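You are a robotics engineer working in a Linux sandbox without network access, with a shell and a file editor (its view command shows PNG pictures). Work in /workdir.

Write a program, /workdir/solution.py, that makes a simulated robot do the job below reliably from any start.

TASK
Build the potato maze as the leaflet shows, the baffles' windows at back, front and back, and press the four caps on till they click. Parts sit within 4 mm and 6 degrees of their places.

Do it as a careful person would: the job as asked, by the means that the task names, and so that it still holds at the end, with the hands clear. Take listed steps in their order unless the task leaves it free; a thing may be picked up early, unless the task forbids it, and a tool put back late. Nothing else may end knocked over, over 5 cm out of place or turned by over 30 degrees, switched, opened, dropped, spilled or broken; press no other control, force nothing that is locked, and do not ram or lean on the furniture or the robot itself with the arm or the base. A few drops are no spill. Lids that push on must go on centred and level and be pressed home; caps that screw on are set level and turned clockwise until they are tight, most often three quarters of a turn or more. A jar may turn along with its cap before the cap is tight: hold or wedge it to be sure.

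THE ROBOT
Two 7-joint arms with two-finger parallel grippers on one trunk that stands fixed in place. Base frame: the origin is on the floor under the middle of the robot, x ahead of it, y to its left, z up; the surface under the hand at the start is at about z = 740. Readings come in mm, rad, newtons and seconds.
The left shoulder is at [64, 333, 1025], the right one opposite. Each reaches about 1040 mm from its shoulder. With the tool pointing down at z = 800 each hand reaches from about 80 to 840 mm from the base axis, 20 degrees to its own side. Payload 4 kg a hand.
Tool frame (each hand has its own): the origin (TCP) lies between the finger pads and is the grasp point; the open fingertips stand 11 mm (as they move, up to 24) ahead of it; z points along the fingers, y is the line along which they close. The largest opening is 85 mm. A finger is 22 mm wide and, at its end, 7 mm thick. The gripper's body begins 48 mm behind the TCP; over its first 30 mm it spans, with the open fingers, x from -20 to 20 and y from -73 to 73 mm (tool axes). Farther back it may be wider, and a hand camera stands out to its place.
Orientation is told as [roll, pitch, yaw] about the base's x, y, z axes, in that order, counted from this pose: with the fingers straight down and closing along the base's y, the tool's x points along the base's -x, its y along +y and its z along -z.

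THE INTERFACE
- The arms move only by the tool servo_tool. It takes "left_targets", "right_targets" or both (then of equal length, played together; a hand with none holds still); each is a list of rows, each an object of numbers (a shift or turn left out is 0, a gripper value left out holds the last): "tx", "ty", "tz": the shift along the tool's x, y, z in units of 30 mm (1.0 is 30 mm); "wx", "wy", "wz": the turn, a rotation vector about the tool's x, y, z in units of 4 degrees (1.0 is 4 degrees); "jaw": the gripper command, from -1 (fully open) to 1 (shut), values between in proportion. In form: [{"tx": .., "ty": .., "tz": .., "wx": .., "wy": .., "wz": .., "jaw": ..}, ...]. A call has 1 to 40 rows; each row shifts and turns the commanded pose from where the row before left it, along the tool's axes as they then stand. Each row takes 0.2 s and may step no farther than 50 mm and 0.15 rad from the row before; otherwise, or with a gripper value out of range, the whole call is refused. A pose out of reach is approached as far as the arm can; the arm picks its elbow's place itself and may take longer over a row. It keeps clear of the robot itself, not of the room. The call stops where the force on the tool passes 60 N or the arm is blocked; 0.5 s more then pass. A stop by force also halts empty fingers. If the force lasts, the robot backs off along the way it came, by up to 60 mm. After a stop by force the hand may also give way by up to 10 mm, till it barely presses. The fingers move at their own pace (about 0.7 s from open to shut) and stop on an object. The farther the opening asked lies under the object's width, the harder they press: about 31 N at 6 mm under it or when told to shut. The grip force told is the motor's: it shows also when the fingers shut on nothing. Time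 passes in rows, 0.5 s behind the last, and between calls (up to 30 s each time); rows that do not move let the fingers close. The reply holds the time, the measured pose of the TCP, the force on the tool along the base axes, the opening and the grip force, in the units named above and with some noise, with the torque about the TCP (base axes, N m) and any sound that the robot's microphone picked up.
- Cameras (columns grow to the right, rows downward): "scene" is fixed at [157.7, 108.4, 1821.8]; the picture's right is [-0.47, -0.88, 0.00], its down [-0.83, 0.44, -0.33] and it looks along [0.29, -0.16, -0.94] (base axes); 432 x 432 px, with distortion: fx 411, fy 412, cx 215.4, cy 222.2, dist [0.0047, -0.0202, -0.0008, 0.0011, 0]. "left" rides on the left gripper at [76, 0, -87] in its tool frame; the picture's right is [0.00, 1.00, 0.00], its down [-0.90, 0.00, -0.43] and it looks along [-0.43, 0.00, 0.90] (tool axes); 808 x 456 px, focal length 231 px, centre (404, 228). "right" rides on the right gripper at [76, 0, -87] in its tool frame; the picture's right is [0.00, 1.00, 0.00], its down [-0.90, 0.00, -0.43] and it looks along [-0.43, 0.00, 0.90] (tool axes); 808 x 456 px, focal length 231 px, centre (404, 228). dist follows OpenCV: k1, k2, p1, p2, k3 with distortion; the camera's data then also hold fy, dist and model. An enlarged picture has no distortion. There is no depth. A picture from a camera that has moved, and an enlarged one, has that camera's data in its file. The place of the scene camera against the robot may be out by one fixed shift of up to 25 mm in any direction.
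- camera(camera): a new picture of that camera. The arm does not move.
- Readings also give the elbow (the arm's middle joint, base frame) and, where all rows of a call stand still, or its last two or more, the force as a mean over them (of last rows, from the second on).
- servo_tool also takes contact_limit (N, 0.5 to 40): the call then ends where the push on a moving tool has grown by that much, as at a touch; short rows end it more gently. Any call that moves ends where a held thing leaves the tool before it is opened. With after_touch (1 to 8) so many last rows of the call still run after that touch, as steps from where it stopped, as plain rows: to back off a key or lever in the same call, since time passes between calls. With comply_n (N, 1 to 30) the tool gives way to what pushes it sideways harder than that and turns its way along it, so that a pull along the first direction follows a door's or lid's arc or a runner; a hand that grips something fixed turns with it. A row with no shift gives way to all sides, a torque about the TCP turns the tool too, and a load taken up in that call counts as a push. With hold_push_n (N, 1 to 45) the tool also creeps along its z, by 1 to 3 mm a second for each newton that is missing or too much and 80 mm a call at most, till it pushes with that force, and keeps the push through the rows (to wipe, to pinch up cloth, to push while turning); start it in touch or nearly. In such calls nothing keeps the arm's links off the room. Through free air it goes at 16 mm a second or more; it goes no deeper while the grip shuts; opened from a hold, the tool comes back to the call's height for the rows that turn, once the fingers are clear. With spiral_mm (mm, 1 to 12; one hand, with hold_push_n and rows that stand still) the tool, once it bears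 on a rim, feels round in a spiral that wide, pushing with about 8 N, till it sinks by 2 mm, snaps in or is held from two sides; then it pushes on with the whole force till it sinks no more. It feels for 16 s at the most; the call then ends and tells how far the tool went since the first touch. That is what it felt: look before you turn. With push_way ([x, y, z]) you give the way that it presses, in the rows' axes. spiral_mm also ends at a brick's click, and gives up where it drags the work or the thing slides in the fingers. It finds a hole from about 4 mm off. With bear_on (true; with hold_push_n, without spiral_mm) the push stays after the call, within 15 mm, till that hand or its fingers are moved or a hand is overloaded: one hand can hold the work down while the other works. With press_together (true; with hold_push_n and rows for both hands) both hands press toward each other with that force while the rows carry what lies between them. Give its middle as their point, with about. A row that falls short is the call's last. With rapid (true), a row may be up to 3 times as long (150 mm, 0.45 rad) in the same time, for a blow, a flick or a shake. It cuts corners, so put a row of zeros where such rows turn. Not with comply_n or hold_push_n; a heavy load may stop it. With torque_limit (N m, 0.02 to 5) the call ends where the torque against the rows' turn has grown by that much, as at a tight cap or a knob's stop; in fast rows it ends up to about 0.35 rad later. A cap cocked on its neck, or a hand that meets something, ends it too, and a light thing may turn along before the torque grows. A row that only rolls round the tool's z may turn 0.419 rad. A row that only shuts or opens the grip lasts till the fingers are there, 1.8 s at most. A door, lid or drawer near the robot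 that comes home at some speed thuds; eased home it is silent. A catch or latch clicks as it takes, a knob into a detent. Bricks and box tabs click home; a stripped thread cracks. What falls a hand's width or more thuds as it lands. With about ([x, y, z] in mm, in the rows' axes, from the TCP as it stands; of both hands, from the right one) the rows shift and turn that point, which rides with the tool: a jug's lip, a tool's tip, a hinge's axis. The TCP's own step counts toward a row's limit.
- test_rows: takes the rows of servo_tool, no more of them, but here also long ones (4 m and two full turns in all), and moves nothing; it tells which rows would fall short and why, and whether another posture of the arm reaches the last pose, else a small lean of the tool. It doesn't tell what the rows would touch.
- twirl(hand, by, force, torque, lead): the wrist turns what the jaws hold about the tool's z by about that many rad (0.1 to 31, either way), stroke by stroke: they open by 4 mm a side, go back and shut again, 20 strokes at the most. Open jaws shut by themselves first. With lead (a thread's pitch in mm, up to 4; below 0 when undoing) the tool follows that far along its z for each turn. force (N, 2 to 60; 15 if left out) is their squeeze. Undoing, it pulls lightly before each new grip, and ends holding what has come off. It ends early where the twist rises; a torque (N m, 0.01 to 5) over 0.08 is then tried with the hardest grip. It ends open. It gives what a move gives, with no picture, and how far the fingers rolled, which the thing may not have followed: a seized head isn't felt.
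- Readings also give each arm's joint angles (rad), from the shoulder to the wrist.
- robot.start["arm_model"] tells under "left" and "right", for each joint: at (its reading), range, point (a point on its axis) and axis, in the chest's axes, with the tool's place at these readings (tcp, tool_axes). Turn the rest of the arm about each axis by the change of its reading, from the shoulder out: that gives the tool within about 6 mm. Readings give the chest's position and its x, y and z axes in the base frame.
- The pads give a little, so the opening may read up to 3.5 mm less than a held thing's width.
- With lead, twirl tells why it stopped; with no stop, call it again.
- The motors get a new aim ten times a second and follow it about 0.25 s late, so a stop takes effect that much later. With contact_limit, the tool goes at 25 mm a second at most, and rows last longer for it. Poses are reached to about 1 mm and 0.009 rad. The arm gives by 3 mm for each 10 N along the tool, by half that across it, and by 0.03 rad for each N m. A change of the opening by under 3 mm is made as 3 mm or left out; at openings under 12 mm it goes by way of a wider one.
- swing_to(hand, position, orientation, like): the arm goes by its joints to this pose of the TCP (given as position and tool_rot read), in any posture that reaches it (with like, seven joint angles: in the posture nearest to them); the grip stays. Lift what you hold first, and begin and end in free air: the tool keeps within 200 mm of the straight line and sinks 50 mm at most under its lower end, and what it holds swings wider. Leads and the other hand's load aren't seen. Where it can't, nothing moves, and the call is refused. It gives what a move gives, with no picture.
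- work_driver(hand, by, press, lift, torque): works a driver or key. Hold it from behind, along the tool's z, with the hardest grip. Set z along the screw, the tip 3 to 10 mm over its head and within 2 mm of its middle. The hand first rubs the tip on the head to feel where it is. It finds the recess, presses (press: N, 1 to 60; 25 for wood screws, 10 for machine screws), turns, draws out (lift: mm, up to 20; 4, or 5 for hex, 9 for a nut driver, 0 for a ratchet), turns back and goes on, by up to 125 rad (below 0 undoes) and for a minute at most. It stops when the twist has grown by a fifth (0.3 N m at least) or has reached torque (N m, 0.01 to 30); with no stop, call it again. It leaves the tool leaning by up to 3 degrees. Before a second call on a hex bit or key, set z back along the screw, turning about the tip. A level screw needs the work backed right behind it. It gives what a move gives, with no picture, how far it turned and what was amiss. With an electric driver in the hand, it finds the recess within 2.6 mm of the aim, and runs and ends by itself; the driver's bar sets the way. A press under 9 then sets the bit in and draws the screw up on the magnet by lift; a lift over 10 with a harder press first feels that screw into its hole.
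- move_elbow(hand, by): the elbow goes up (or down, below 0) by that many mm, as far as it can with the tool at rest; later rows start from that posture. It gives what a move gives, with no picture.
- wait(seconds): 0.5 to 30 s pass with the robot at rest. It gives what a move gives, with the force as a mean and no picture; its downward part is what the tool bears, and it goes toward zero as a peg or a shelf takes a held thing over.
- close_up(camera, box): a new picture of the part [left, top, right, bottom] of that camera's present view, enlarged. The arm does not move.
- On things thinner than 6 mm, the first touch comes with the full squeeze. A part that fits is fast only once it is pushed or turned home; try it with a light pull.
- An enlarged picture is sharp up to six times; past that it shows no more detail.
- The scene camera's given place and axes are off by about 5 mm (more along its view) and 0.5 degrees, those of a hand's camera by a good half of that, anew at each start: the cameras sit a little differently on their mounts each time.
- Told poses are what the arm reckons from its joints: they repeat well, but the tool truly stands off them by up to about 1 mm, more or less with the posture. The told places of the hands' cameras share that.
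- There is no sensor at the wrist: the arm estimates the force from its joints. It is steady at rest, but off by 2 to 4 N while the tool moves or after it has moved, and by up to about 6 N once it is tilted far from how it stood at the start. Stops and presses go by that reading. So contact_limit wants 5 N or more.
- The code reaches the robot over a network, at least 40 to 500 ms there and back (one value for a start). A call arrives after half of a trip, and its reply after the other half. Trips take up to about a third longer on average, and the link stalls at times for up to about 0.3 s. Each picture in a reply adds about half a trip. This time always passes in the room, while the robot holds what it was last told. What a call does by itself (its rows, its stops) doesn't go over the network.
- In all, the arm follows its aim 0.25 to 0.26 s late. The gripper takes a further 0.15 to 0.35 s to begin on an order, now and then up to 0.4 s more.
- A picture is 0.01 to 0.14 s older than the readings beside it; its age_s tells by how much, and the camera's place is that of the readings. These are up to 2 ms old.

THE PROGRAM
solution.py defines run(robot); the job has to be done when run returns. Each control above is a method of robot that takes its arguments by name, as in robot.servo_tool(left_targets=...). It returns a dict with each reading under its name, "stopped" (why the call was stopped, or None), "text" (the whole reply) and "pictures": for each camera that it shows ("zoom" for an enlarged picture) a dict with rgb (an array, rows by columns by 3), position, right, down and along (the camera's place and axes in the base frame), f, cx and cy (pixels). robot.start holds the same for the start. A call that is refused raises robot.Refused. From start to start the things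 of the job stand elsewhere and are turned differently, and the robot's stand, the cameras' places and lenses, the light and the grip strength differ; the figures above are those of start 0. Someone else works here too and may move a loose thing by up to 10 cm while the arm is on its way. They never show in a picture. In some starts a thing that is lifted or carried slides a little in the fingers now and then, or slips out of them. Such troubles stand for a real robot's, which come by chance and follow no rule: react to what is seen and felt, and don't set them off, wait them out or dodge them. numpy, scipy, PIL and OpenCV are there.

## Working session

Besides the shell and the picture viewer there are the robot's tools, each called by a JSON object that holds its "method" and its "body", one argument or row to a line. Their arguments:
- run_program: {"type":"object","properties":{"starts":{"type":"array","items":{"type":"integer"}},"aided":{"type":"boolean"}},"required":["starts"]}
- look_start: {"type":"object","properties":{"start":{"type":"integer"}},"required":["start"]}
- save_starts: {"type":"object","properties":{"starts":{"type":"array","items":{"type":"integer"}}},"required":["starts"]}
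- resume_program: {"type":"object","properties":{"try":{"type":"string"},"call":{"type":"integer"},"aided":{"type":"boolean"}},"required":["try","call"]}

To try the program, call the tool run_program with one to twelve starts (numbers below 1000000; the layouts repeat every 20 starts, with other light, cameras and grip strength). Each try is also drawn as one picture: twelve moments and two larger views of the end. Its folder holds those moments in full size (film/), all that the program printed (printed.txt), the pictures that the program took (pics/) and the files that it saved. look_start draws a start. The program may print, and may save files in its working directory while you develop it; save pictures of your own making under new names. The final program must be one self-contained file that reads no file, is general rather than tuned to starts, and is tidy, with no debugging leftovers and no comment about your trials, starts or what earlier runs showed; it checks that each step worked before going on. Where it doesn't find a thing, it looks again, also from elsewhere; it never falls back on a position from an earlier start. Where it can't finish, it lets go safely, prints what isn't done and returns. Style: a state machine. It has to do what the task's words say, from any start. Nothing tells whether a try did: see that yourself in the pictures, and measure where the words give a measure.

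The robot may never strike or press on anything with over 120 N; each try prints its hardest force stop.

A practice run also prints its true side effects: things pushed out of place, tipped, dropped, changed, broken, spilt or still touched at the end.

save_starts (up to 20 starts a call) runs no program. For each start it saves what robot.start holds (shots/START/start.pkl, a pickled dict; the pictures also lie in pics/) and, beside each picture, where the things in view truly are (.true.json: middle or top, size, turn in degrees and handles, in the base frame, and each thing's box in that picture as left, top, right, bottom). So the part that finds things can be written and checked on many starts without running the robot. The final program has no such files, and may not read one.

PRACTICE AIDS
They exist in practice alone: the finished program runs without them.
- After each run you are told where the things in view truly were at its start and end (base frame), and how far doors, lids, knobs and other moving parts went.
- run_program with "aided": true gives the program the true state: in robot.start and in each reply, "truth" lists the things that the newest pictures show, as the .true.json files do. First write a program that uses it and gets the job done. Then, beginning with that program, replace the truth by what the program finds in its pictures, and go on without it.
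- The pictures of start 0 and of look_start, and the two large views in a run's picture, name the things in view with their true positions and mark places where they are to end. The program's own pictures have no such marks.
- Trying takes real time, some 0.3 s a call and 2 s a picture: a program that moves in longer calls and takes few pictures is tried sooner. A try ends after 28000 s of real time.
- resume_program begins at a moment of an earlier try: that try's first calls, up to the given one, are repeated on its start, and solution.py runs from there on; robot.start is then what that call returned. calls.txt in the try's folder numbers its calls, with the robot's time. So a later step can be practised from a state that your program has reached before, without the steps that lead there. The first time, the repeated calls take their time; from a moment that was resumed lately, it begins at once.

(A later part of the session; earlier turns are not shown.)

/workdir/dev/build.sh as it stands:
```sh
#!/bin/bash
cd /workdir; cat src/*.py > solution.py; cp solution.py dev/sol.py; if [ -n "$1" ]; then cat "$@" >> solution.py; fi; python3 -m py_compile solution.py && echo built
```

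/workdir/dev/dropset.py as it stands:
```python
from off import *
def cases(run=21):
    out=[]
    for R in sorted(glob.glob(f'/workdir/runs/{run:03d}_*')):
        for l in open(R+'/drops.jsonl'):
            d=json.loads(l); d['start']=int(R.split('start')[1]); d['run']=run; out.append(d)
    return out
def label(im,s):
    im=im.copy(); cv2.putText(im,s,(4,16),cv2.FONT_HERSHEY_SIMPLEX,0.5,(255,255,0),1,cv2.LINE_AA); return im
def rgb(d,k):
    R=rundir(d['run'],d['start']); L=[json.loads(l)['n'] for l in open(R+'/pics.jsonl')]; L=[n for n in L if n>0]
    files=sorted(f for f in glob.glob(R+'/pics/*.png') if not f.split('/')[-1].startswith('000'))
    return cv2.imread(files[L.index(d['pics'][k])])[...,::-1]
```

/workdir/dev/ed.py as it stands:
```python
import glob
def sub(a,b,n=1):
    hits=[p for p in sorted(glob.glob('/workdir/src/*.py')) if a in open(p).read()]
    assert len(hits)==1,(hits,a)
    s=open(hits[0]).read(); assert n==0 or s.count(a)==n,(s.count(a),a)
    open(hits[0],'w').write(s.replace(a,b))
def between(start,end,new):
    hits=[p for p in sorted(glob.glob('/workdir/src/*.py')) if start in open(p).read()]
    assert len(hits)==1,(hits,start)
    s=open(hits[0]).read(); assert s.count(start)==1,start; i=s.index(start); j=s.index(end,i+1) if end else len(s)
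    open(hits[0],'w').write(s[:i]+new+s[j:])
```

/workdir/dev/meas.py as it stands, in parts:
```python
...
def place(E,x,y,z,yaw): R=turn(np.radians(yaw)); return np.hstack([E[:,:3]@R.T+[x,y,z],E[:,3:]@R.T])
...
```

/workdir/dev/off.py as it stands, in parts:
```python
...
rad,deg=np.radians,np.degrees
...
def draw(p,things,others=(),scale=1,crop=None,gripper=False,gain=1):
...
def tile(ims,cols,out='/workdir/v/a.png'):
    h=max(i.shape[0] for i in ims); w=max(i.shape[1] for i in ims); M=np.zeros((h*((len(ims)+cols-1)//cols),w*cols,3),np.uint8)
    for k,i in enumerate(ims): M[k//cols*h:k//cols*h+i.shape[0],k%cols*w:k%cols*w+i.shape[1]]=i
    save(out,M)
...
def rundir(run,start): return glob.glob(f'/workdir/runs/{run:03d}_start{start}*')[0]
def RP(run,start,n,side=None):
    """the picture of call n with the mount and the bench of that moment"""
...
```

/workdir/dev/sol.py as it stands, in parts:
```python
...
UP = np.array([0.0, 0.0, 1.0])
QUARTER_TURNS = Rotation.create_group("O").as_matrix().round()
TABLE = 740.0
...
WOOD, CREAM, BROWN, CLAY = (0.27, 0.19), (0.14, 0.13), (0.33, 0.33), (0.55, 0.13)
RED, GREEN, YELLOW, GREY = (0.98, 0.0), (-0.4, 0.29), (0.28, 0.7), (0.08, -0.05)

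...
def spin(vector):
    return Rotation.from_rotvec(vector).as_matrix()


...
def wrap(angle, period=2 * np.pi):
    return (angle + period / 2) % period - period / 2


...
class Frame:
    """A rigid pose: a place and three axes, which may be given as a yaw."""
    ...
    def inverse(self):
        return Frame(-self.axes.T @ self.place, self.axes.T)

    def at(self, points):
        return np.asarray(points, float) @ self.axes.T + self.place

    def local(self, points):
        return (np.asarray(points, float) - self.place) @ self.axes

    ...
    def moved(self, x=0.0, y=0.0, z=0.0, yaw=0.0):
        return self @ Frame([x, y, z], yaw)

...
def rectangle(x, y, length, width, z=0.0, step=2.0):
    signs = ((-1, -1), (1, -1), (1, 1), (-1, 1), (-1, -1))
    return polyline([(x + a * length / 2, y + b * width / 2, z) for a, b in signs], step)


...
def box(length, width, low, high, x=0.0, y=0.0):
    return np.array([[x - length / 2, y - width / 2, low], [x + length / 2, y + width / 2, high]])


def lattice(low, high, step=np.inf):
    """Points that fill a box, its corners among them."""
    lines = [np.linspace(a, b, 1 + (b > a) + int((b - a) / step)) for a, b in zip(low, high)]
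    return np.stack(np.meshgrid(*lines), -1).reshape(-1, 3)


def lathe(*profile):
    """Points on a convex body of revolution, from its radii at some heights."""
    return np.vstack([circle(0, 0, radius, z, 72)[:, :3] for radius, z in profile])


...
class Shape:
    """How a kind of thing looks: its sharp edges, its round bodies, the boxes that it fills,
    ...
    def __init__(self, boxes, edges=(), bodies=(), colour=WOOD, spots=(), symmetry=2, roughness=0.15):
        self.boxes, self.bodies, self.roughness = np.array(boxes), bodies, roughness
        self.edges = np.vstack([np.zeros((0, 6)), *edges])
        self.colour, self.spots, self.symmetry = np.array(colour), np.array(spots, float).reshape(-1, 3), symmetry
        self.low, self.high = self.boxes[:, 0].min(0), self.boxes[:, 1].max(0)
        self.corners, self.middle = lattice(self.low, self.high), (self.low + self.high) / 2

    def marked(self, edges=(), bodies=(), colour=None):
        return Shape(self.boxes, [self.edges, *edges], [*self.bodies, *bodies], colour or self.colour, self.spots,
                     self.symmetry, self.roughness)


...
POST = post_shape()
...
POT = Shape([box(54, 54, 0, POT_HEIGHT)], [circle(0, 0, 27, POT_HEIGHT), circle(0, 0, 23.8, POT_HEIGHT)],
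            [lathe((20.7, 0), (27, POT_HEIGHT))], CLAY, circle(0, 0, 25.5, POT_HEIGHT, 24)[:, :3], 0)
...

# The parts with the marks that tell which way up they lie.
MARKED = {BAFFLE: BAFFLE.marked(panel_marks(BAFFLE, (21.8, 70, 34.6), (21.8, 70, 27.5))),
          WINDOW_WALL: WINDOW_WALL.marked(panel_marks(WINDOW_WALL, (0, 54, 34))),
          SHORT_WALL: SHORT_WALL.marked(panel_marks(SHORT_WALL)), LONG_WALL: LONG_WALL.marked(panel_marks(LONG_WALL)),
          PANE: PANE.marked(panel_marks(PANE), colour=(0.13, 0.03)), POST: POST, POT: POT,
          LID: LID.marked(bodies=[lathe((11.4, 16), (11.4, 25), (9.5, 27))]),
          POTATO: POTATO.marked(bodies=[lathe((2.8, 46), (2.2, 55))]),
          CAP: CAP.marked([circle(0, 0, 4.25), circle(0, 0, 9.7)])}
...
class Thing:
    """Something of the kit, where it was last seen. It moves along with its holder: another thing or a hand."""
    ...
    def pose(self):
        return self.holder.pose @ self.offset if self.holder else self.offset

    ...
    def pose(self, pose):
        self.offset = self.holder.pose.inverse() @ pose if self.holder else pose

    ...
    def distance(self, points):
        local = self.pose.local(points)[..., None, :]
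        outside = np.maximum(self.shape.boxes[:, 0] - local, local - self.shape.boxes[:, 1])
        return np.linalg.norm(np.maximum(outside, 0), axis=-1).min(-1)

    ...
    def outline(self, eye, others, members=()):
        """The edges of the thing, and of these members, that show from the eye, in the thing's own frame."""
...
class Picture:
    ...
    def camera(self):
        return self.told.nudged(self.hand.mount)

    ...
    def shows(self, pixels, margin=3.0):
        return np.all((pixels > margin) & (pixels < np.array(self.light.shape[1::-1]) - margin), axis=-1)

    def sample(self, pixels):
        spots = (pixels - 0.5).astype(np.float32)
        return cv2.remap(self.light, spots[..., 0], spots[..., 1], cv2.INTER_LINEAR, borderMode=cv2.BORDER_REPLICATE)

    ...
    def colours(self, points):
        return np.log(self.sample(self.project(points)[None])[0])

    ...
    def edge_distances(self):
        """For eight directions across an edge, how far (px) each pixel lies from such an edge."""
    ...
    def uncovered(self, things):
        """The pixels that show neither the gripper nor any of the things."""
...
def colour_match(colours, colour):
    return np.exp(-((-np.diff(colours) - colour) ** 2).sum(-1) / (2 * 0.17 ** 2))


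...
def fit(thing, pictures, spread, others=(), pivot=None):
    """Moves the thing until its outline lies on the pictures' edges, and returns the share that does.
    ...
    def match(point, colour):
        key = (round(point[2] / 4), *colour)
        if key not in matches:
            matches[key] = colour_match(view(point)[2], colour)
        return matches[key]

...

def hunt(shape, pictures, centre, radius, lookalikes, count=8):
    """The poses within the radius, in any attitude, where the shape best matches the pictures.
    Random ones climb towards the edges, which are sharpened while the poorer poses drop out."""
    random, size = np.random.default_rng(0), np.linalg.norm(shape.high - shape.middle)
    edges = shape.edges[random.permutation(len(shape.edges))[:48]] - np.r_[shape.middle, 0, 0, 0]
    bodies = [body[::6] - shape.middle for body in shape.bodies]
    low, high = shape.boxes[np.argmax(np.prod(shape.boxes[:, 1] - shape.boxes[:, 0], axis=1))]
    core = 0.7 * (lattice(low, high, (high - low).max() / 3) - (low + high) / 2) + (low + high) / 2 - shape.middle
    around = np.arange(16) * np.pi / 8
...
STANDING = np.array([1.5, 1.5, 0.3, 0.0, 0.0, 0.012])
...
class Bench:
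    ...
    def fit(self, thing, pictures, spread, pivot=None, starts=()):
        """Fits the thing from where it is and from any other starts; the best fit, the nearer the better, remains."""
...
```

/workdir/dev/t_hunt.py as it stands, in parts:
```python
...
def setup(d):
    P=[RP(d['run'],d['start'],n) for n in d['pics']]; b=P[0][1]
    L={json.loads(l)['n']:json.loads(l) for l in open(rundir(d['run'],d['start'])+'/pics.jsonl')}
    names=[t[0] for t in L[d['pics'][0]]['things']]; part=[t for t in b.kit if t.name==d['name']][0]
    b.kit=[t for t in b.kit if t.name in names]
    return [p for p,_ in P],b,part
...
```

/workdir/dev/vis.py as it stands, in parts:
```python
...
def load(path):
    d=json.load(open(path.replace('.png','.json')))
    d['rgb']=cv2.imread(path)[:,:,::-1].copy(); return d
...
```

View /workdir/v/a.png

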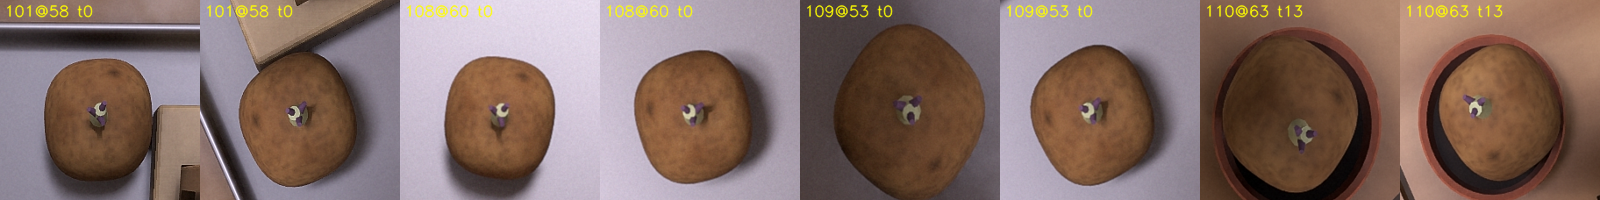

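```bash
cd /workdir/dev && cp -r ../src ../old/src_027 && python3 - <<'E'
from ed import *
between('def hunt(shape', None, '''def hunt(shape, pictures, centre, radius, things, count=6):
    """The poses within the radius, in any attitude, where the shape best matches the pictures.
    Random ones climb towards the edges, which are sharpened while the poorer poses drop out."""
    random, half = np.random.default_rng(0), shape.high - shape.middle
    size, around = np.linalg.norm(half), np.arange(16) * np.pi / 8
    edges = shape.edges[random.permutation(len(shape.edges))[:48]] - np.r_[shape.middle, 0, 0, 0]
    bodies = [body[::6] - shape.middle for body in shape.bodies]
    lookalikes = [thing for thing in things if thing.shape in MARKED and thing.shape.colour == shape.colour]
    maps = [(picture, picture.edge_distances(), picture.uncovered(lookalikes),
             [colour_match(np.log(picture.light), colour) for _, colour in shape.patches]) for picture in pictures]

    def likeness(places, axes, blur):
        sums, sameness = np.zeros((1 + len(shape.patches), 2, len(places))), 0.0
        for picture, distances, free, matches in maps:
            def project(points):
                return picture.project(points @ axes.transpose(0, 2, 1) + places[:, None])

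            def cells(pixels):
                return tuple(np.clip(pixels[..., 1 - k], 0, free.shape[k] - 1).astype(int) for k in (0, 1))

            pixels = project(edges[:, :3])
            across = np.angle((project(edges[:, :3] + edges[:, 3:]) - pixels) @ [1j, -1])
            for body in map(project, bodies):
                outermost = np.argmax(body @ [np.cos(around), np.sin(around)], axis=1)
                pixels = np.hstack([pixels, np.take_along_axis(body, outermost[..., None], 1)])
                across = np.hstack([across, np.tile(around, (len(places), 1))])
            rim = cells(pixels)
            gaps = distances[(np.round(across * 8 / np.pi).astype(int) % 8, *rim)] * picture.camera.local(places)[:, 2:]
            sums[0] += np.mean([free[rim] / (1 + (gaps / picture.focal / blur) ** 2), free[rim]], axis=2)
            sameness += abs(np.exp(2j * across).mean(1)) / len(maps)
            for k, (points, _) in enumerate(shape.patches):
                inside = cells(project(points - shape.middle))
                sums[k + 1] += np.mean([free[inside] * matches[k][inside], free[inside]], axis=2)
        shares = sums[:, 0] / (sums[:, 1] + 0.4)
        return shares[0] * np.prod(0.15 + shares[1:], axis=0) * (1 - 0.5 * sameness ** 4)

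    def lowest(axes):
        return (np.vstack([edges[:, :3], *bodies]) @ axes[:, 2].T).min(0)

    def scatter(number):
        tilts = random.normal(size=(number, 3)) * random.choice([0.0, 0.2, 0.5], (number, 1), p=[0.4, 0.45, 0.15])
        yaws = np.outer(random.uniform(0, 2 * np.pi, number), UP)
        axes = spin(yaws) @ spin(tilts) @ random.choice(QUARTER_TURNS, number)
        levels = TABLE + random.choice([0, 0, 0, 5, 23, 23, 45, 110], number) - lowest(axes)
        return np.c_[centre[:2] + random.uniform(-radius, radius, (number, 2)), levels], axes

    def settle(places, axes, blur, keep):
        score = likeness(places, axes, blur)
        best = np.argsort(-score)[:keep]
        return places[best], axes[best], score[best]

    blur, batches = min(7.0, size / 4), 8 + radius ** 2 // 1500
    places, axes, _ = map(np.concatenate, zip(*(settle(*scatter(5000), blur, 80) for _ in range(batches))))
    for keep in (1200, 500, 200, 100):
        places, axes, score = settle(places, axes, blur, keep)
        for _ in range(30):
            steps = random.normal(size=(2, len(places), 3)) * random.uniform(0, blur, (len(places), 1))
            new_places, new_axes = places + steps[0], axes @ spin(steps[1] / np.maximum(size / 2.5, size - half))
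            new_places[:, 2] = np.maximum(new_places[:, 2], TABLE - lowest(new_axes))
            new_score = likeness(new_places, new_axes, blur)
            better = new_score > score
            places[better], axes[better], score[better] = new_places[better], new_axes[better], new_score[better]
        blur = max(1.5, 0.6 * blur)
    found = []
    for k in np.argsort(-score):
        stray = Thing("stray", shape, Frame(places[k] - axes[k] @ shape.middle, axes[k]))
        core = stray.pose.at(shape.patches[0][0])
        if (len(found) < count and all(other.distance(core).max() > size / 12 + 1 for other in found)
                and all((thing.distance(core) == 0).mean() < 0.25 for thing in things)):
            found.append(stray)
            stray.score = score[k]
    return found
''')
sub('''        self.colour, self.spots, self.symmetry = np.array(colour), np.array(spots, float).reshape(-1, 3), symmetry
''','''        self.colour, self.spots, self.symmetry = colour, np.array(spots, float).reshape(-1, 3), symmetry
''')
sub('''    def marked(self, edges=(), bodies=(), colour=None):
        return Shape(self.boxes, [self.edges, *edges], [*self.bodies, *bodies], colour or self.colour, self.spots,
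                     self.symmetry, self.roughness)
''','''    def marked(self, edges=(), bodies=(), patches=(), colour=None):
        """The shape with further edges and bodies, and with patches, each some points and their colour."""
        shape = Shape(self.boxes, [self.edges, *edges], [*self.bodies, *bodies], self.colour, self.spots,
                      self.symmetry, self.roughness)
        low, high = self.boxes[np.argmax(np.prod(self.boxes[:, 1] - self.boxes[:, 0], axis=1))]
        core = 0.7 * lattice(low, high, (high - low).max() / 3) + 0.15 * (low + high)
        shape.patches = [(core, colour or self.colour), *patches]
        return shape
''')
sub('POST: POST, POT: POT,','POST: POST.marked(), POT: POT.marked(),')
sub('POTATO.marked(bodies=[lathe((2.8, 46), (2.2, 55))])','POTATO.marked(bodies=[lathe((2.8, 46), (2.2, 55))], patches=[(SPROUT_POINTS, SPROUT)])')
sub('''# The parts with the marks''','''SPROUT_POINTS = lattice(*box(3, 3, 47, 51), 2.0)
# The parts with the marks''')
sub('''RED, GREEN, YELLOW, GREY = (0.98, 0.0), (-0.4, 0.29), (0.28, 0.7), (0.08, -0.05)''','''RED, GREEN, YELLOW, GREY, SPROUT = (0.98, 0.0), (-0.4, 0.29), (0.28, 0.7), (0.08, -0.05), (-0.03, 0.21)''')
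E
./build.sh; cat > t_pin.py <<'E'
from t_hunt import *
def pinpoint(shape,pictures,centre,others,log=None):
    half=shape.high-shape.middle; size=np.linalg.norm(half)
    spread=np.r_[[1.0]*3,1/np.maximum(size/2.5,size-half)]
    def refine(pose,scales):
        t=Thing('x',shape,pose)
        for scale in scales: s=fit(t,pictures,scale*spread,others,Frame(t.pose.at(shape.middle),t.pose.axes))
        n=sum(len(t.outline(p.camera.place,others)) for p in pictures)
        col=sum(0.4*np.mean([colour_match(p.colours(t.pose.at(pts)),c) for p in pictures]) for pts,c in shape.patches[1:])
        return s+0.05*np.log(n/200+1e-3)+col,s,t.pose
    tries=sorted([refine(t.pose,(2.5,1.0)) for t in hunt(shape,pictures,centre,25,others)],key=lambda x:-x[0])
    if not tries: return [],[]
    mid=Frame(shape.middle)
    flips=[q for q in QUARTER_TURNS if np.all(abs(abs(q)@half-half)<0.15*half)]
    if shape.symmetry in(0,4): flips=[np.eye(3),np.diag([1.,-1,-1])]+([] if shape.symmetry else [q for q in QUARTER_TURNS if q[2,2]==0 and q[2,0]==1])
    fl=sorted([refine(tries[0][2]@Frame(shape.middle,q)@mid.inverse(),(2.5,0.7)) for q in flips],key=lambda x:-x[0])
    return tries,fl
def one(d):
    P,b,part=setup(d); t0=time.time(); shape=MARKED[part.shape]
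    c=np.array(d['truth']['centre']); r,fl=pinpoint(shape,P[2:],c+np.random.default_rng(1).normal(size=3)*7,b.things)
    F=lambda r:' '.join(f'{s:.2f} e{np.linalg.norm(p.at(shape.middle)-c):.0f} t{deg(np.arccos(p.axes[2,2])):.0f};' for s,sc,p in r)
    return d,fl,f"{d['start']}@{d['pics'][0]} {d['name'][:8]:8s} t{d['truth']['tilt']:3d} {time.time()-t0:.0f}s | "+F(r[:2])+' || '+F(fl[:3])
if __name__=='__main__':
    C=[d for d in cases() if d['truth'] and len(d['pics'])>2 and (d['truth']['tilt']>7 or d['mode']=='carry')]
    if len(sys.argv)>1: C=[d for d in C if any(a in d['name'] or a==f"{d['start']}@{d['pics'][0]}" for a in sys.argv[1:])]
    out={}
    with Pool(2) as pool:
        for d,r,s in pool.imap(one,sorted(C,key=lambda d:d['name'])): print(s,flush=True); out[d['start'],d['pics'][0]]=r
    pickle.dump(out,open('/workdir/v/pin.pkl','wb'))
E
OMP_NUM_THREADS=1 python3 t_pin.py
```

```text
built
100@77 baffle 1 t 90 3s | 0.90 e2 t89; 0.89 e2 t89; || 0.89 e2 t89; 0.61 e2 t89; 0.57 e2 t90;
103@77 baffle 1 t 77 4s | 1.01 e1 t77; 1.00 e1 t77; || 1.00 e1 t77; 0.75 e1 t77; 0.74 e1 t103;
106@105 baffle 2 t 69 3s | 0.98 e1 t69; 0.98 e1 t69; || 0.98 e1 t69; 0.71 e1 t69; 0.67 e1 t111;
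107@102 baffle 2 t 90 3s | 0.65 e9 t98; 0.64 e15 t99; || 0.65 e9 t98; 0.59 e9 t82; 0.49 e7 t81;
108@110 baffle 2 t104 3s | 0.97 e1 t103; 0.97 e1 t103; || 0.97 e1 t103; 0.70 e1 t104; 0.66 e1 t76;
109@99 baffle 2 t 70 3s | 0.80 e14 t14; 0.79 e15 t173; || 0.81 e9 t76; 0.80 e13 t14; 0.79 e14 t14;
100@151 baffle 3 t 23 3s | 0.58 e16 t78; 0.57 e11 t87; || 0.67 e16 t102; 0.66 e16 t78; 0.64 e15 t78;
109@119 baffle 3 t 90 3s | 0.85 e0 t87; 0.68 e4 t97; || 0.81 e1 t88; 0.56 e1 t87; 0.52 e1 t94;
106@331 cap 1    t  0 4s | 0.84 e2 t1; 0.67 e1 t180; || 0.83 e2 t1; 0.68 e1 t180; 0.63 e2 t90;
108@345 cap 1    t  0 4s | 0.72 e2 t178; 0.72 e2 t179; || 0.96 e2 t2; 0.72 e2 t179; 0.67 e1 t98;
109@358 cap 1    t  0 4s | 0.71 e14 t7; 0.70 e1 t178; || 0.72 e14 t9; 0.68 e14 t90; 0.64 e13 t87;
104@368 cap 2    t180 4s | 1.00 e1 t179; 0.96 e4 t164; || 1.00 e2 t179; 0.96 e2 t1; 0.55 e3 t66;
105@362 cap 2    t 89 4s | 0.87 e5 t90; 0.82 e6 t87; || 0.85 e6 t87; 0.82 e6 t89; 0.68 e6 t18;
100@336 clear pa t 72 3s | 0.82 e3 t72; 0.63 e8 t112; || 0.82 e3 t72; 0.82 e3 t72; 0.81 e3 t108;
101@337 clear pa t106 3s | 0.70 e3 t102; 0.61 e4 t104; || 0.70 e3 t102; 0.70 e3 t102; 0.70 e3 t77;
102@288 clear pa t 46 3s | 0.52 e61 t97; 0.49 e76 t81; || 0.54 e61 t83; 0.54 e61 t83; 0.52 e61 t97;
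103@309 clear pa t 74 3s | 0.72 e1 t107; 0.60 e6 t110; || 0.76 e1 t73; 0.76 e1 t73; 0.73 e1 t107;
104@311 clear pa t  8 3s | 0.65 e45 t95; 0.61 e91 t103; || 0.65 e45 t85; 0.65 e45 t95; 0.64 e45 t95;
106@290 clear pa t 90 2s | 0.67 e2 t90; 0.61 e2 t84; || 0.68 e2 t90; 0.68 e2 t90; 0.67 e2 t90;
109@316 clear pa t 90 3s | 0.60 e178 t106; 0.50 e2 t90; || 0.65 e176 t105; 0.63 e177 t106; 0.61 e177 t74;
110@308 clear pa t  0 3s | 0.85 e75 t96; 0.84 e79 t82; || 0.85 e75 t96; 0.85 e75 t96; 0.84 e75 t84;
111@307 clear pa t 16 3s | 0.71 e3 t164; 0.66 e66 t103; || 0.79 e2 t16; 0.79 e2 t16; 0.71 e3 t164;
101@358 lid      t 12 4s | 0.95 e1 t12; 0.66 e8 t13; || 0.96 e1 t12; 0.95 e1 t12; 0.43 e1 t168;
107@327 lid      t 18 3s | 0.99 e1 t18; 0.69 e8 t19; || 0.99 e1 t18; 0.99 e1 t18; 0.39 e0 t162;
108@324 lid      t  7 3s | 0.98 e2 t7; 0.64 e4 t4; || 0.99 e2 t7; 0.98 e2 t7; 0.48 e3 t173;
109@337 lid      t 12 3s | 0.96 e1 t12; 0.64 e6 t17; || 0.96 e1 t12; 0.96 e1 t12; 0.37 e2 t167;
111@328 lid      t  3 3s | 0.97 e1 t3; 0.69 e3 t3; || 0.97 e1 t3; 0.97 e1 t3; 0.43 e4 t177;
100@316 long wal t107 2s | 0.93 e3 t106; 0.74 e7 t75; || 0.94 e3 t74; 0.94 e3 t74; 0.93 e3 t106;
105@282 long wal t 90 2s | 0.99 e2 t90; 0.68 e9 t76; || 0.99 e2 t90; 0.98 e2 t90; 0.95 e1 t90;
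109@296 long wal t 74 2s | 0.97 e1 t106; 0.87 e3 t108; || 1.01 e1 t74; 1.01 e1 t74; 0.97 e1 t106;
108@182 post 2   t 90 3s | 0.73 e1 t91; 0.54 e7 t105; || 0.73 e1 t91; 0.58 e3 t89;
102@190 post 3   t 87 3s | 0.98 e6 t92; 0.97 e2 t82; || 0.98 e5 t89; 0.71 e6 t88;
106@190 post 3   t 90 3s | 0.71 e5 t95; 0.62 e12 t105; || 0.76 e2 t93; 0.63 e4 t85;
109@189 post 3   t 90 3s | 0.93 e3 t88; 0.79 e7 t91; || 0.95 e3 t87; 0.67 e3 t92;
111@204 post 3   t 90 3s | 0.89 e1 t90; 0.72 e11 t101; || 0.90 e1 t90; 0.63 e2 t89;
103@220 post 4   t 75 3s | 0.81 e6 t85; 0.71 e9 t79; || 0.81 e6 t85; 0.64 e4 t94;
107@222 post 4   t  0 3s | 1.02 e1 t0; 0.67 e114 t175; || 1.01 e1 t0; 0.70 e1 t180;
109@37 pot      t 79 3s | 0.74 e3 t79; 0.65 e7 t82; || 0.73 e3 t79; 0.33 e3 t106; 0.31 e4 t100;
101@58 potato   t  0 5s | 1.21 e2 t1; 1.20 e2 t0; || 1.15 e3 t3; 0.92 e4 t174; 0.84 e3 t89;
102@59 potato   t 98 4s | 1.31 e2 t99; 1.29 e2 t114; || 1.32 e3 t99; 0.52 e3 t16; 0.44 e2 t95;
103@56 potato   t 97 5s | 1.37 e2 t100; 1.36 e5 t94; || 1.37 e1 t97; 0.71 e3 t170; 0.63 e3 t28;
104@61 potato   t 54 4s | 1.36 e1 t49; 1.35 e1 t51; || 1.35 e1 t51; 0.71 e4 t131; 0.54 e2 t53;
105@64 potato   t 64 4s | 1.33 e2 t65; 1.30 e2 t116; || 1.33 e2 t64; 0.90 e2 t147; 0.64 e3 t88;
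106@59 potato   t100 5s | 1.36 e7 t105; 1.36 e3 t99; || 1.36 e5 t103; 0.63 e7 t98; 0.61 e7 t32;
110@63 potato   t 13 4s | 1.20 e1 t13; 1.19 e2 t12; || 1.20 e2 t13; 0.71 e2 t168; 0.68 e2 t73;
111@66 potato   t 75 5s | 1.28 e5 t66; 1.26 e5 t85; || 1.27 e4 t68; 0.84 e6 t149; 0.60 e7 t27;
101@298 short wa t 27 3s | 0.84 e1 t152; 0.77 e7 t90; || 0.86 e1 t28; 0.86 e1 t28; 0.84 e1 t152;
107@264 short wa t 12 2s | 0.97 e8 t81; 0.76 e16 t14; || 0.99 e8 t170; 0.99 e8 t170; 0.98 e8 t10;
111@265 short wa t 77 3s | 0.94 e1 t77; 0.94 e2 t77; || 0.94 e2 t77; 0.94 e2 t77; 0.88 e1 t103;
105@243 window w t 90 3s | 0.79 e2 t89; 0.59 e4 t177; || 0.79 e2 t89; 0.79 e2 t89; 0.77 e2 t179;
106@233 window w t 73 3s | 0.93 e1 t73; 0.93 e1 t73; || 0.93 e1 t73; 0.93 e1 t73; 0.77 e1 t107;
107@245 window w t 90 3s | 0.63 e4 t82; 0.60 e5 t96; || 0.70 e3 t84; 0.70 e3 t84; 0.61 e3 t91;
108@246 window w t 90 3s | 0.96 e1 t90; 0.96 e1 t90; || 0.96 e2 t90; 0.95 e1 t90; 0.71 e1 t90;
```

```bash
cd /workdir/dev && sed -i 's/r,fl=pinpoint(shape,P\[2:\]/r,fl=pinpoint(shape,P[1:]/; s/refine(t.pose,(2.5,1.0))/refine(t.pose,(3.0,3.0,1.0))/' t_pin.py && sed -i "s/+F(r\[:2\])+' || '+F(fl\[:3\])/+F(r[:1])+' || '+F(fl[:3])/" t_pin.py && OMP_NUM_THREADS=1 python3 t_pin.py baffle cap pane post wall 109@37 | cut -c1-110
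```

```text
100@77 baffle 1 t 90 5s | 1.00 e2 t90; || 0.97 e2 t89; 0.64 e2 t89; 0.63 e2 t90;
103@77 baffle 1 t 77 6s | 0.96 e1 t77; || 0.96 e1 t77; 0.72 e1 t77; 0.71 e1 t103;
106@105 baffle 2 t 69 5s | 0.97 e1 t69; || 0.96 e1 t69; 0.70 e1 t69; 0.67 e1 t111;
107@102 baffle 2 t 90 5s | 1.00 e1 t89; || 1.00 e1 t89; 0.68 e1 t90; 0.68 e1 t89;
108@110 baffle 2 t104 5s | 0.94 e1 t103; || 0.94 e1 t103; 0.68 e1 t103; 0.66 e1 t77;
109@99 baffle 2 t 70 5s | 0.84 e10 t70; || 0.89 e8 t110; 0.88 e7 t70; 0.84 e11 t19;
100@151 baffle 3 t 23 5s | 0.65 e7 t13; || 0.64 e7 t14; 0.63 e7 t167; 0.61 e7 t104;
109@119 baffle 3 t 90 5s | 0.91 e1 t90; || 0.88 e1 t90; 0.61 e2 t90; 0.59 e2 t90;
106@331 cap 1    t  0 6s | 0.81 e3 t2; || 0.84 e1 t0; 0.73 e3 t91; 0.73 e4 t91;
108@345 cap 1    t  0 5s | 0.94 e2 t1; || 0.94 e2 t1; 0.67 e2 t179; 0.63 e1 t86;
109@358 cap 1    t  0 5s | 0.85 e1 t10; || 0.84 e1 t10; 0.74 e1 t71; 0.73 e2 t86;
104@368 cap 2    t180 6s | 1.00 e1 t178; || 1.00 e2 t178; 0.94 e2 t3; 0.61 e2 t79;
105@362 cap 2    t 89 5s | 0.82 e1 t90; || 0.81 e1 t90; 0.70 e2 t87; 0.56 e3 t65;
100@336 clear pa t 72 4s | 0.81 e2 t73; || 0.81 e2 t72; 0.81 e2 t72; 0.80 e2 t108;
101@337 clear pa t106 4s | 0.75 e1 t105; || 0.75 e1 t105; 0.75 e1 t105; 0.74 e1 t75;
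102@288 clear pa t 46 4s | 0.65 e1 t134; || 0.65 e1 t46; 0.65 e1 t46; 0.64 e1 t134;
103@309 clear pa t 74 4s | 0.71 e2 t74; || 0.71 e2 t74; 0.71 e2 t74; 0.69 e2 t106;
104@311 clear pa t  8 4s | 0.60 e17 t170; || 0.61 e15 t174; 0.61 e15 t174; 0.59 e15 t6;
106@290 clear pa t 90 4s | 0.68 e1 t89; || 0.69 e1 t89; 0.68 e1 t89; 0.66 e2 t90;
109@316 clear pa t 90 4s | 0.65 e230 t76; || 0.71 e229 t77; 0.69 e229 t103; 0.62 e231 t75;
110@308 clear pa t  0 4s | 0.59 e90 t84; || 0.62 e90 t96; 0.61 e90 t84; 0.61 e90 t84;
111@307 clear pa t 16 4s | 0.72 e3 t16; || 0.73 e3 t16; 0.73 e3 t16; 0.70 e3 t164;
100@316 long wal t107 4s | 0.91 e3 t106; || 0.91 e3 t106; 0.91 e3 t106; 0.91 e3 t74;
105@282 long wal t 90 4s | 0.95 e2 t89; || 0.97 e2 t90; 0.96 e2 t90; 0.96 e2 t89;
109@296 long wal t 74 4s | 0.94 e1 t106; || 0.97 e1 t74; 0.97 e1 t74; 0.94 e1 t106;
108@182 post 2   t 90 5s | 0.84 e3 t89; || 0.85 e3 t89; 0.59 e2 t90;
102@190 post 3   t 87 5s | 0.87 e5 t92; || 0.87 e4 t92; 0.67 e4 t88;
106@190 post 3   t 90 5s | 0.75 e1 t91; || 0.75 e1 t91; 0.58 e2 t89;
109@189 post 3   t 90 5s | 0.89 e2 t85; || 0.89 e2 t85; 0.63 e3 t94;
111@204 post 3   t 90 5s | 0.83 e1 t90; || 0.83 e1 t90; 0.61 e3 t90;
103@220 post 4   t 75 5s | 0.87 e3 t71; || 0.87 e3 t71; 0.64 e3 t108;
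107@222 post 4   t  0 5s | 0.96 e1 t0; || 0.96 e1 t0; 0.70 e1 t180;
109@37 pot      t 79 6s | 0.75 e1 t79; || 0.74 e1 t79; 0.46 e3 t100; 0.30 e2 t175;
101@298 short wa t 27 5s | 0.93 e1 t27; || 0.93 e1 t27; 0.93 e1 t27; 0.91 e1 t153;
107@264 short wa t 12 4s | 0.99 e3 t101; || 1.00 e2 t12; 1.00 e2 t12; 0.99 e3 t101;
111@265 short wa t 77 5s | 0.99 e1 t77; || 0.99 e1 t77; 0.99 e1 t77; 0.95 e1 t102;
105@243 window w t 90 4s | 0.80 e2 t89; || 0.80 e2 t89; 0.80 e2 t89; 0.79 e2 t179;
106@233 window w t 73 5s | 0.92 e1 t73; || 0.92 e1 t73; 0.91 e1 t73; 0.79 e1 t107;
107@245 window w t 90 5s | 0.98 e1 t90; || 0.98 e1 t90; 0.98 e1 t90; 0.78 e1 t90;
108@246 window w t 90 4s | 0.96 e1 t88; || 0.97 e1 t88; 0.96 e1 t88; 0.75 e1 t92;
```

```bash
cd /workdir/dev && cat > t_v.py <<'E'
from off import *
names=set()
for k in range(20):
    T={}
    for f in glob.glob(f'/workdir/shots/{k}/pics/*.true.json'):
        t=json.load(open(f)); t=t.get('things',t) if isinstance(t,dict) else t
        for x in t: T.setdefault(x['name'],x)
    if k==0: print([(n,x.get('size')) for n,x in T.items()])
    g=lambda s:[x for n,x in T.items() if s in n][0]
    tray=g('tray'); F=Frame(tray['centre'],rad(tray['yaw']))
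    o=lambda s:(np.round(F.local(g(s)['centre'])[:2]).astype(int).tolist(),round(wrap(g(s)['yaw']-tray['yaw'],360)))
    print(k,'tray',np.round(tray['centre']).tolist(),round(tray['yaw']),'stand',o('holder') if any('holder' in n for n in T) else None,'lid',o('lid'),'base',np.round(g('base')['centre'][:2]).tolist(),round(g('base')['yaw']),'rack',np.round(g('rack')['centre'][:2]).tolist(),round(g('rack')['yaw']))
ims=[cv2.imread(f'/workdir/shots/{k}/pics/000_scene.png')[...,::-1] for k in (7,9,1)]
tile(ims,3)
E
python3 t_v.py
```

```text
[('maze base', [244.0, 134.0, 24.0]), ('window wall', [88.0, 4.0, 89.0]), ('black baffle', [90.0, 4.0, 102.0]), ('short wall', [88.0, 4.0, 89.0]), ('clear pane', [198.0, 4.0, 89.0]), ('long wall', [198.0, 4.0, 89.0]), ('corner post', [20.0, 20.0, 124.0]), ('clay pot', [54.0, 54.0, 37.0]), ('seed potato', [37.0, 37.0, 55.0]), ('maze lid', [240.0, 130.0, 27.0]), ('post cap', [20.0, 20.0, 17.0])]Traceback (most recent call last):
  File "/workdir/dev/t_v.py", line 10, in <module>
    tray=g('tray'); F=Frame(tray['centre'],rad(tray['yaw']))
  File "/workdir/dev/t_v.py", line 9, in <lambda>
    g=lambda s:[x for n,x in T.items() if s in n][0]
               ~~~~~~~~~~~~~~~~~~~~~~~~~~~~~~~~~~^^^
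IndexError: list index out of range
```

```bash
cd /workdir/dev && cat > t_v.py <<'E'
from off import *
rows=[]
for R in sorted(glob.glob('/workdir/runs/021_*')):
    L=[json.loads(l) for l in open(R+'/pics.jsonl')]
    d=[d for d in L if all(t[2] for t in d['things'])][0]; st=int(R.split('start')[1])
    p,b=RP(21,st,d['n']); F=b.stand.pose
    if F.local(b.lid.pose.place)[1]<0: F=F.moved(yaw=np.pi)
    o=lambda t:np.round(F.local(t.pose.place)[:2]).astype(int).tolist()
    print(st,'stand',F.place[:2].round(),round(deg(F.yaw)),'lid',o(b.lid),round(deg(wrap(b.lid.pose.yaw-F.yaw,np.pi))),'pot',o(b.pot),'potato',o(b.potato),'cap',o(b.caps[0]),'base',b.base.pose.place[:2].round(),round(deg(b.base.pose.yaw)),'rack',b.rack.pose.place[:2].round(),round(deg(b.rack.pose.yaw)))
ims=[cv2.imread(f'/workdir/shots/{k}/pics/000_scene.png')[...,::-1] for k in (7,9,1)]
tile(ims,3)
E
python3 t_v.py
```

```text
100 stand [ 450. -383.] -96 lid [1, 110] 0 pot [-85, -80] potato [-12, -80] cap [45, -52] base [418. -49.] -162 rack [460. 259.] -78
101 stand [ 541. -295.] -82 lid [1, 110] 0 pot [-85, -80] potato [-12, -80] cap [45, -53] base [610.  85.] -89 rack [583. 401.] -83
102 stand [ 419. -272.] -94 lid [0, 110] 0 pot [-85, -80] potato [-12, -80] cap [44, -53] base [486.  36.] -31 rack [468. 330.] -71
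103 stand [ 502. -318.] -84 lid [0, 110] 0 pot [-85, -80] potato [-12, -80] cap [95, -53] base [456.  11.] 110 rack [544. 361.] -86
104 stand [ 510. -229.] -80 lid [0, 110] 0 pot [-85, -79] potato [-12, -80] cap [94, -53] base [535. 107.] 8 rack [529. 343.] -97
105 stand [ 416. -295.] -96 lid [1, 110] 0 pot [-85, -80] potato [-11, -80] cap [95, -53] base [416.  30.] 49 rack [446. 367.] -87
106 stand [ 458. -324.] -80 lid [0, 110] 0 pot [-85, -80] potato [-12, -80] cap [44, -52] base [428.  20.] 153 rack [506. 407.] -70
107 stand [ 443. -232.] -86 lid [0, 110] 0 pot [-85, -79] potato [-12, -79] cap [94, -53] base [455.  59.] -14 rack [503. 345.] -99
108 stand [ 535. -245.] -88 lid [0, 110] 0 pot [-85, -80] potato [-12, -80] cap [45, -53] base [495.  56.] -4 rack [577. 323.] -78
109 stand [ 409. -152.] -82 lid [1, 110] 0 pot [-85, -79] potato [-12, -80] cap [45, -53] base [451. 181.] -77 rack [419. 489.] -94
110 stand [ 372. -268.] -87 lid [0, 110] 0 pot [-85, -80] potato [-12, -80] cap [44, -101] base [445.  54.] 106 rack [414. 354.] -81
111 stand [ 523. -396.] -92 lid [0, 111] 0 pot [-85, -80] potato [-12, -80] cap [44, -52] base [497. -23.] -66 rack [571. 359.] -115
```

View /workdir/v/a.png

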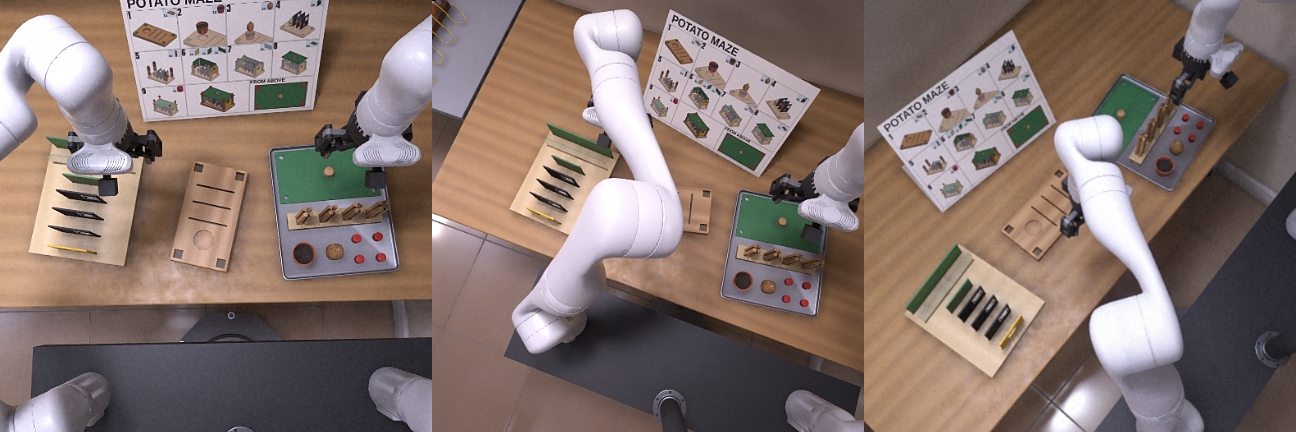

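```bash
cd /workdir/dev && cat > t_v.py <<'E'
from off import *
import re
# sprout test on recorded pictures
pts=lattice(*box(6,6,47,51),1.5)
out=[]
for R in sorted(glob.glob('/workdir/runs/0[12][790]_*')):
    run=int(R.split('/')[-1][:3]); st=int(R.split('start')[1])
    if run<17: continue
    state=''; s=f'{st}:'; seen=set()
    for l in open(R+'/log.txt'):
        if l.startswith('=='): state=l.split()[1]
        m=re.match(r'    fit potato \[(\d+)\].*TRUTH d\[(.*?)\].*tilt (\d+)',l)
        if m and state in('take','inspect') and m[1] not in seen:
            seen.add(m[1]); p,b=RP(run,st,int(m[1])); b.fit(b.potato,[p],STANDING)
            s+=f' {state[0]}{colour_match(p.colours(b.potato.pose.at(pts)),SPROUT).max():.2f}'+(f'(t{m[3]})' if int(m[3])>4 else '')
    out.append(s)
print(' | '.join(out))
TR=Shape([box(270,345,0,20)],[rectangle(0,0,270,345,20,1.0),rectangle(0,0,250,325,4,4.0)])
ims=[]
for st in (100,104,107):
    R=rundir(21,st); L=[json.loads(l) for l in open(R+'/pics.jsonl')]
    k=[i for i,d in enumerate(L) if all(t[2] for t in d['things'])][0]
    b=RP(21,st,L[k]['n'])[1]; p=RP(21,st,L[k-1]['n'])[0]; F=b.stand.pose
    if F.local(b.lid.pose.place)[1]<0: F=F.moved(yaw=np.pi)
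    t=Thing('t',TR,F.moved(0,25,-25)); ims.append(draw(p,[t],crop=15))
tile(ims,3)
E
python3 t_v.py
```

```text
41: t0.92 t0.94 i0.96 | 44: t0.98 t0.98 i0.99 | 45: t0.98 t0.98 i0.94 | 47: t0.92 t0.95 i0.92 | 49: t0.87 t0.85 i0.93 | 50: t0.95 t0.94 i0.98 | 51: t0.94 t0.77 i0.93 | 53: t0.96 t0.96 i0.96 | 54: t0.96 t0.84 i0.95 | 56: t0.95 t0.98 i0.92 | 57: t0.93 t0.84 i0.92 | 58: t0.93 t0.93 i0.98 | 23: t0.96 t0.98 i0.95 | 47: t0.92 t0.94 i0.91 | 50: t0.95 t0.93 i0.98 | 60: t0.97 t0.98 i0.96 | 62: t0.87 t0.85 i0.86 | 63: t0.96 t0.97 i0.93 | 66: | 68: t0.96 t0.97 i0.95 | 69: t0.89 t0.82 i0.95 | 71: t0.96 t0.86 i0.98 | 72: t0.96 t0.98 i0.96 | 75: t0.98 t0.99 i0.98 | 61: t0.92 t0.94 i0.92 | 62: t0.88 t0.86 i0.86 | 64: t0.22 t0.96 t0.96 i0.95 | 65: t0.97 t0.99 i0.95 | 66: t0.93 t0.74 i0.90 | 67: t0.98 t0.99 t0.34(t81) t0.36(t99) t0.36(t99) t0.35(t99) t0.32(t99) t0.34(t99) | 73: t0.96 t0.96 i0.94 | 74: t0.96 t0.89 i0.97 | 76: t0.94 t0.97 i0.91 | 77: t0.95 t0.91 i0.94 | 78: t0.90 t0.85 | 79: t0.91 t0.91 i0.98 | 107:
```

View /workdir/v/a.png

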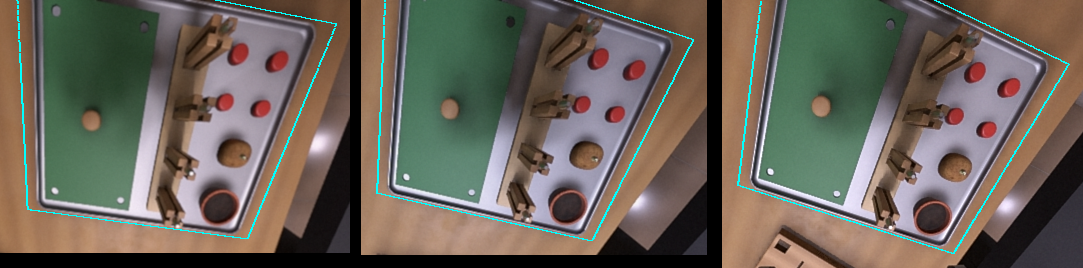

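```bash
cd /workdir/dev && cat > t_v.py <<'E'
from off import *
for st in (100,104,107):
    R=rundir(21,st); L=[json.loads(l) for l in open(R+'/pics.jsonl')]
    k=[i for i,d in enumerate(L) if all(t[2] for t in d['things'])][0]
    b=RP(21,st,L[k]['n'])[1]; Ps=[RP(21,st,L[j]['n'])[0] for j in range(k-1,k+9) if L[j]['side']=='right']; F=b.stand.pose
    if F.local(b.lid.pose.place)[1]<0: F=F.moved(yaw=np.pi)
    res=[]
    for name,ax,rng,seg in (('front',1,np.arange(-150,-105,.5),(-100,100)),('left',0,np.arange(-150,-115,.5),(-100,170)),('right',0,np.arange(115,150,.5),(-100,170)),('back',1,np.arange(175,215,.5),(-100,100))):
        S=np.zeros((len(rng),50)); zs=np.arange(0,25,.5)
        for p in Ps:
            G=np.log(p.light).mean(2)
            for j,z in enumerate(zs):
                pts=np.zeros((len(rng),30,3)); pts[...,ax]=rng[:,None]; pts[...,1-ax]=np.linspace(*seg,30); pts[...,2]=z-25
                px=p.project(F.at(pts)); c=np.log(p.sample(px)); rb=(c[...,0]-c[...,2]); ok=p.shows(px)
                d=np.gradient(rb,axis=0)*np.sign(rng[0]); S[:,j]+=(d*ok).mean(1)
        i,j=np.unravel_index(np.argmax(S),S.shape); res.append((name,rng[i],zs[j]))
    print(st,len(Ps),res)
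E
python3 t_v.py
```

```text
100 10 [('front', np.float64(-135.0), np.float64(12.0)), ('left', np.float64(-135.0), np.float64(17.0)), ('right', np.float64(131.5), np.float64(24.0)), ('back', np.float64(186.5), np.float64(11.0))]
104 10 [('front', np.float64(-134.5), np.float64(13.0)), ('left', np.float64(-135.5), np.float64(12.5)), ('right', np.float64(130.5), np.float64(23.0)), ('back', np.float64(186.5), np.float64(10.5))]
107 10 [('front', np.float64(-135.0), np.float64(11.5)), ('left', np.float64(-135.5), np.float64(11.5)), ('right', np.float64(135.5), np.float64(11.5)), ('back', np.float64(187.5), np.float64(8.0))]
```

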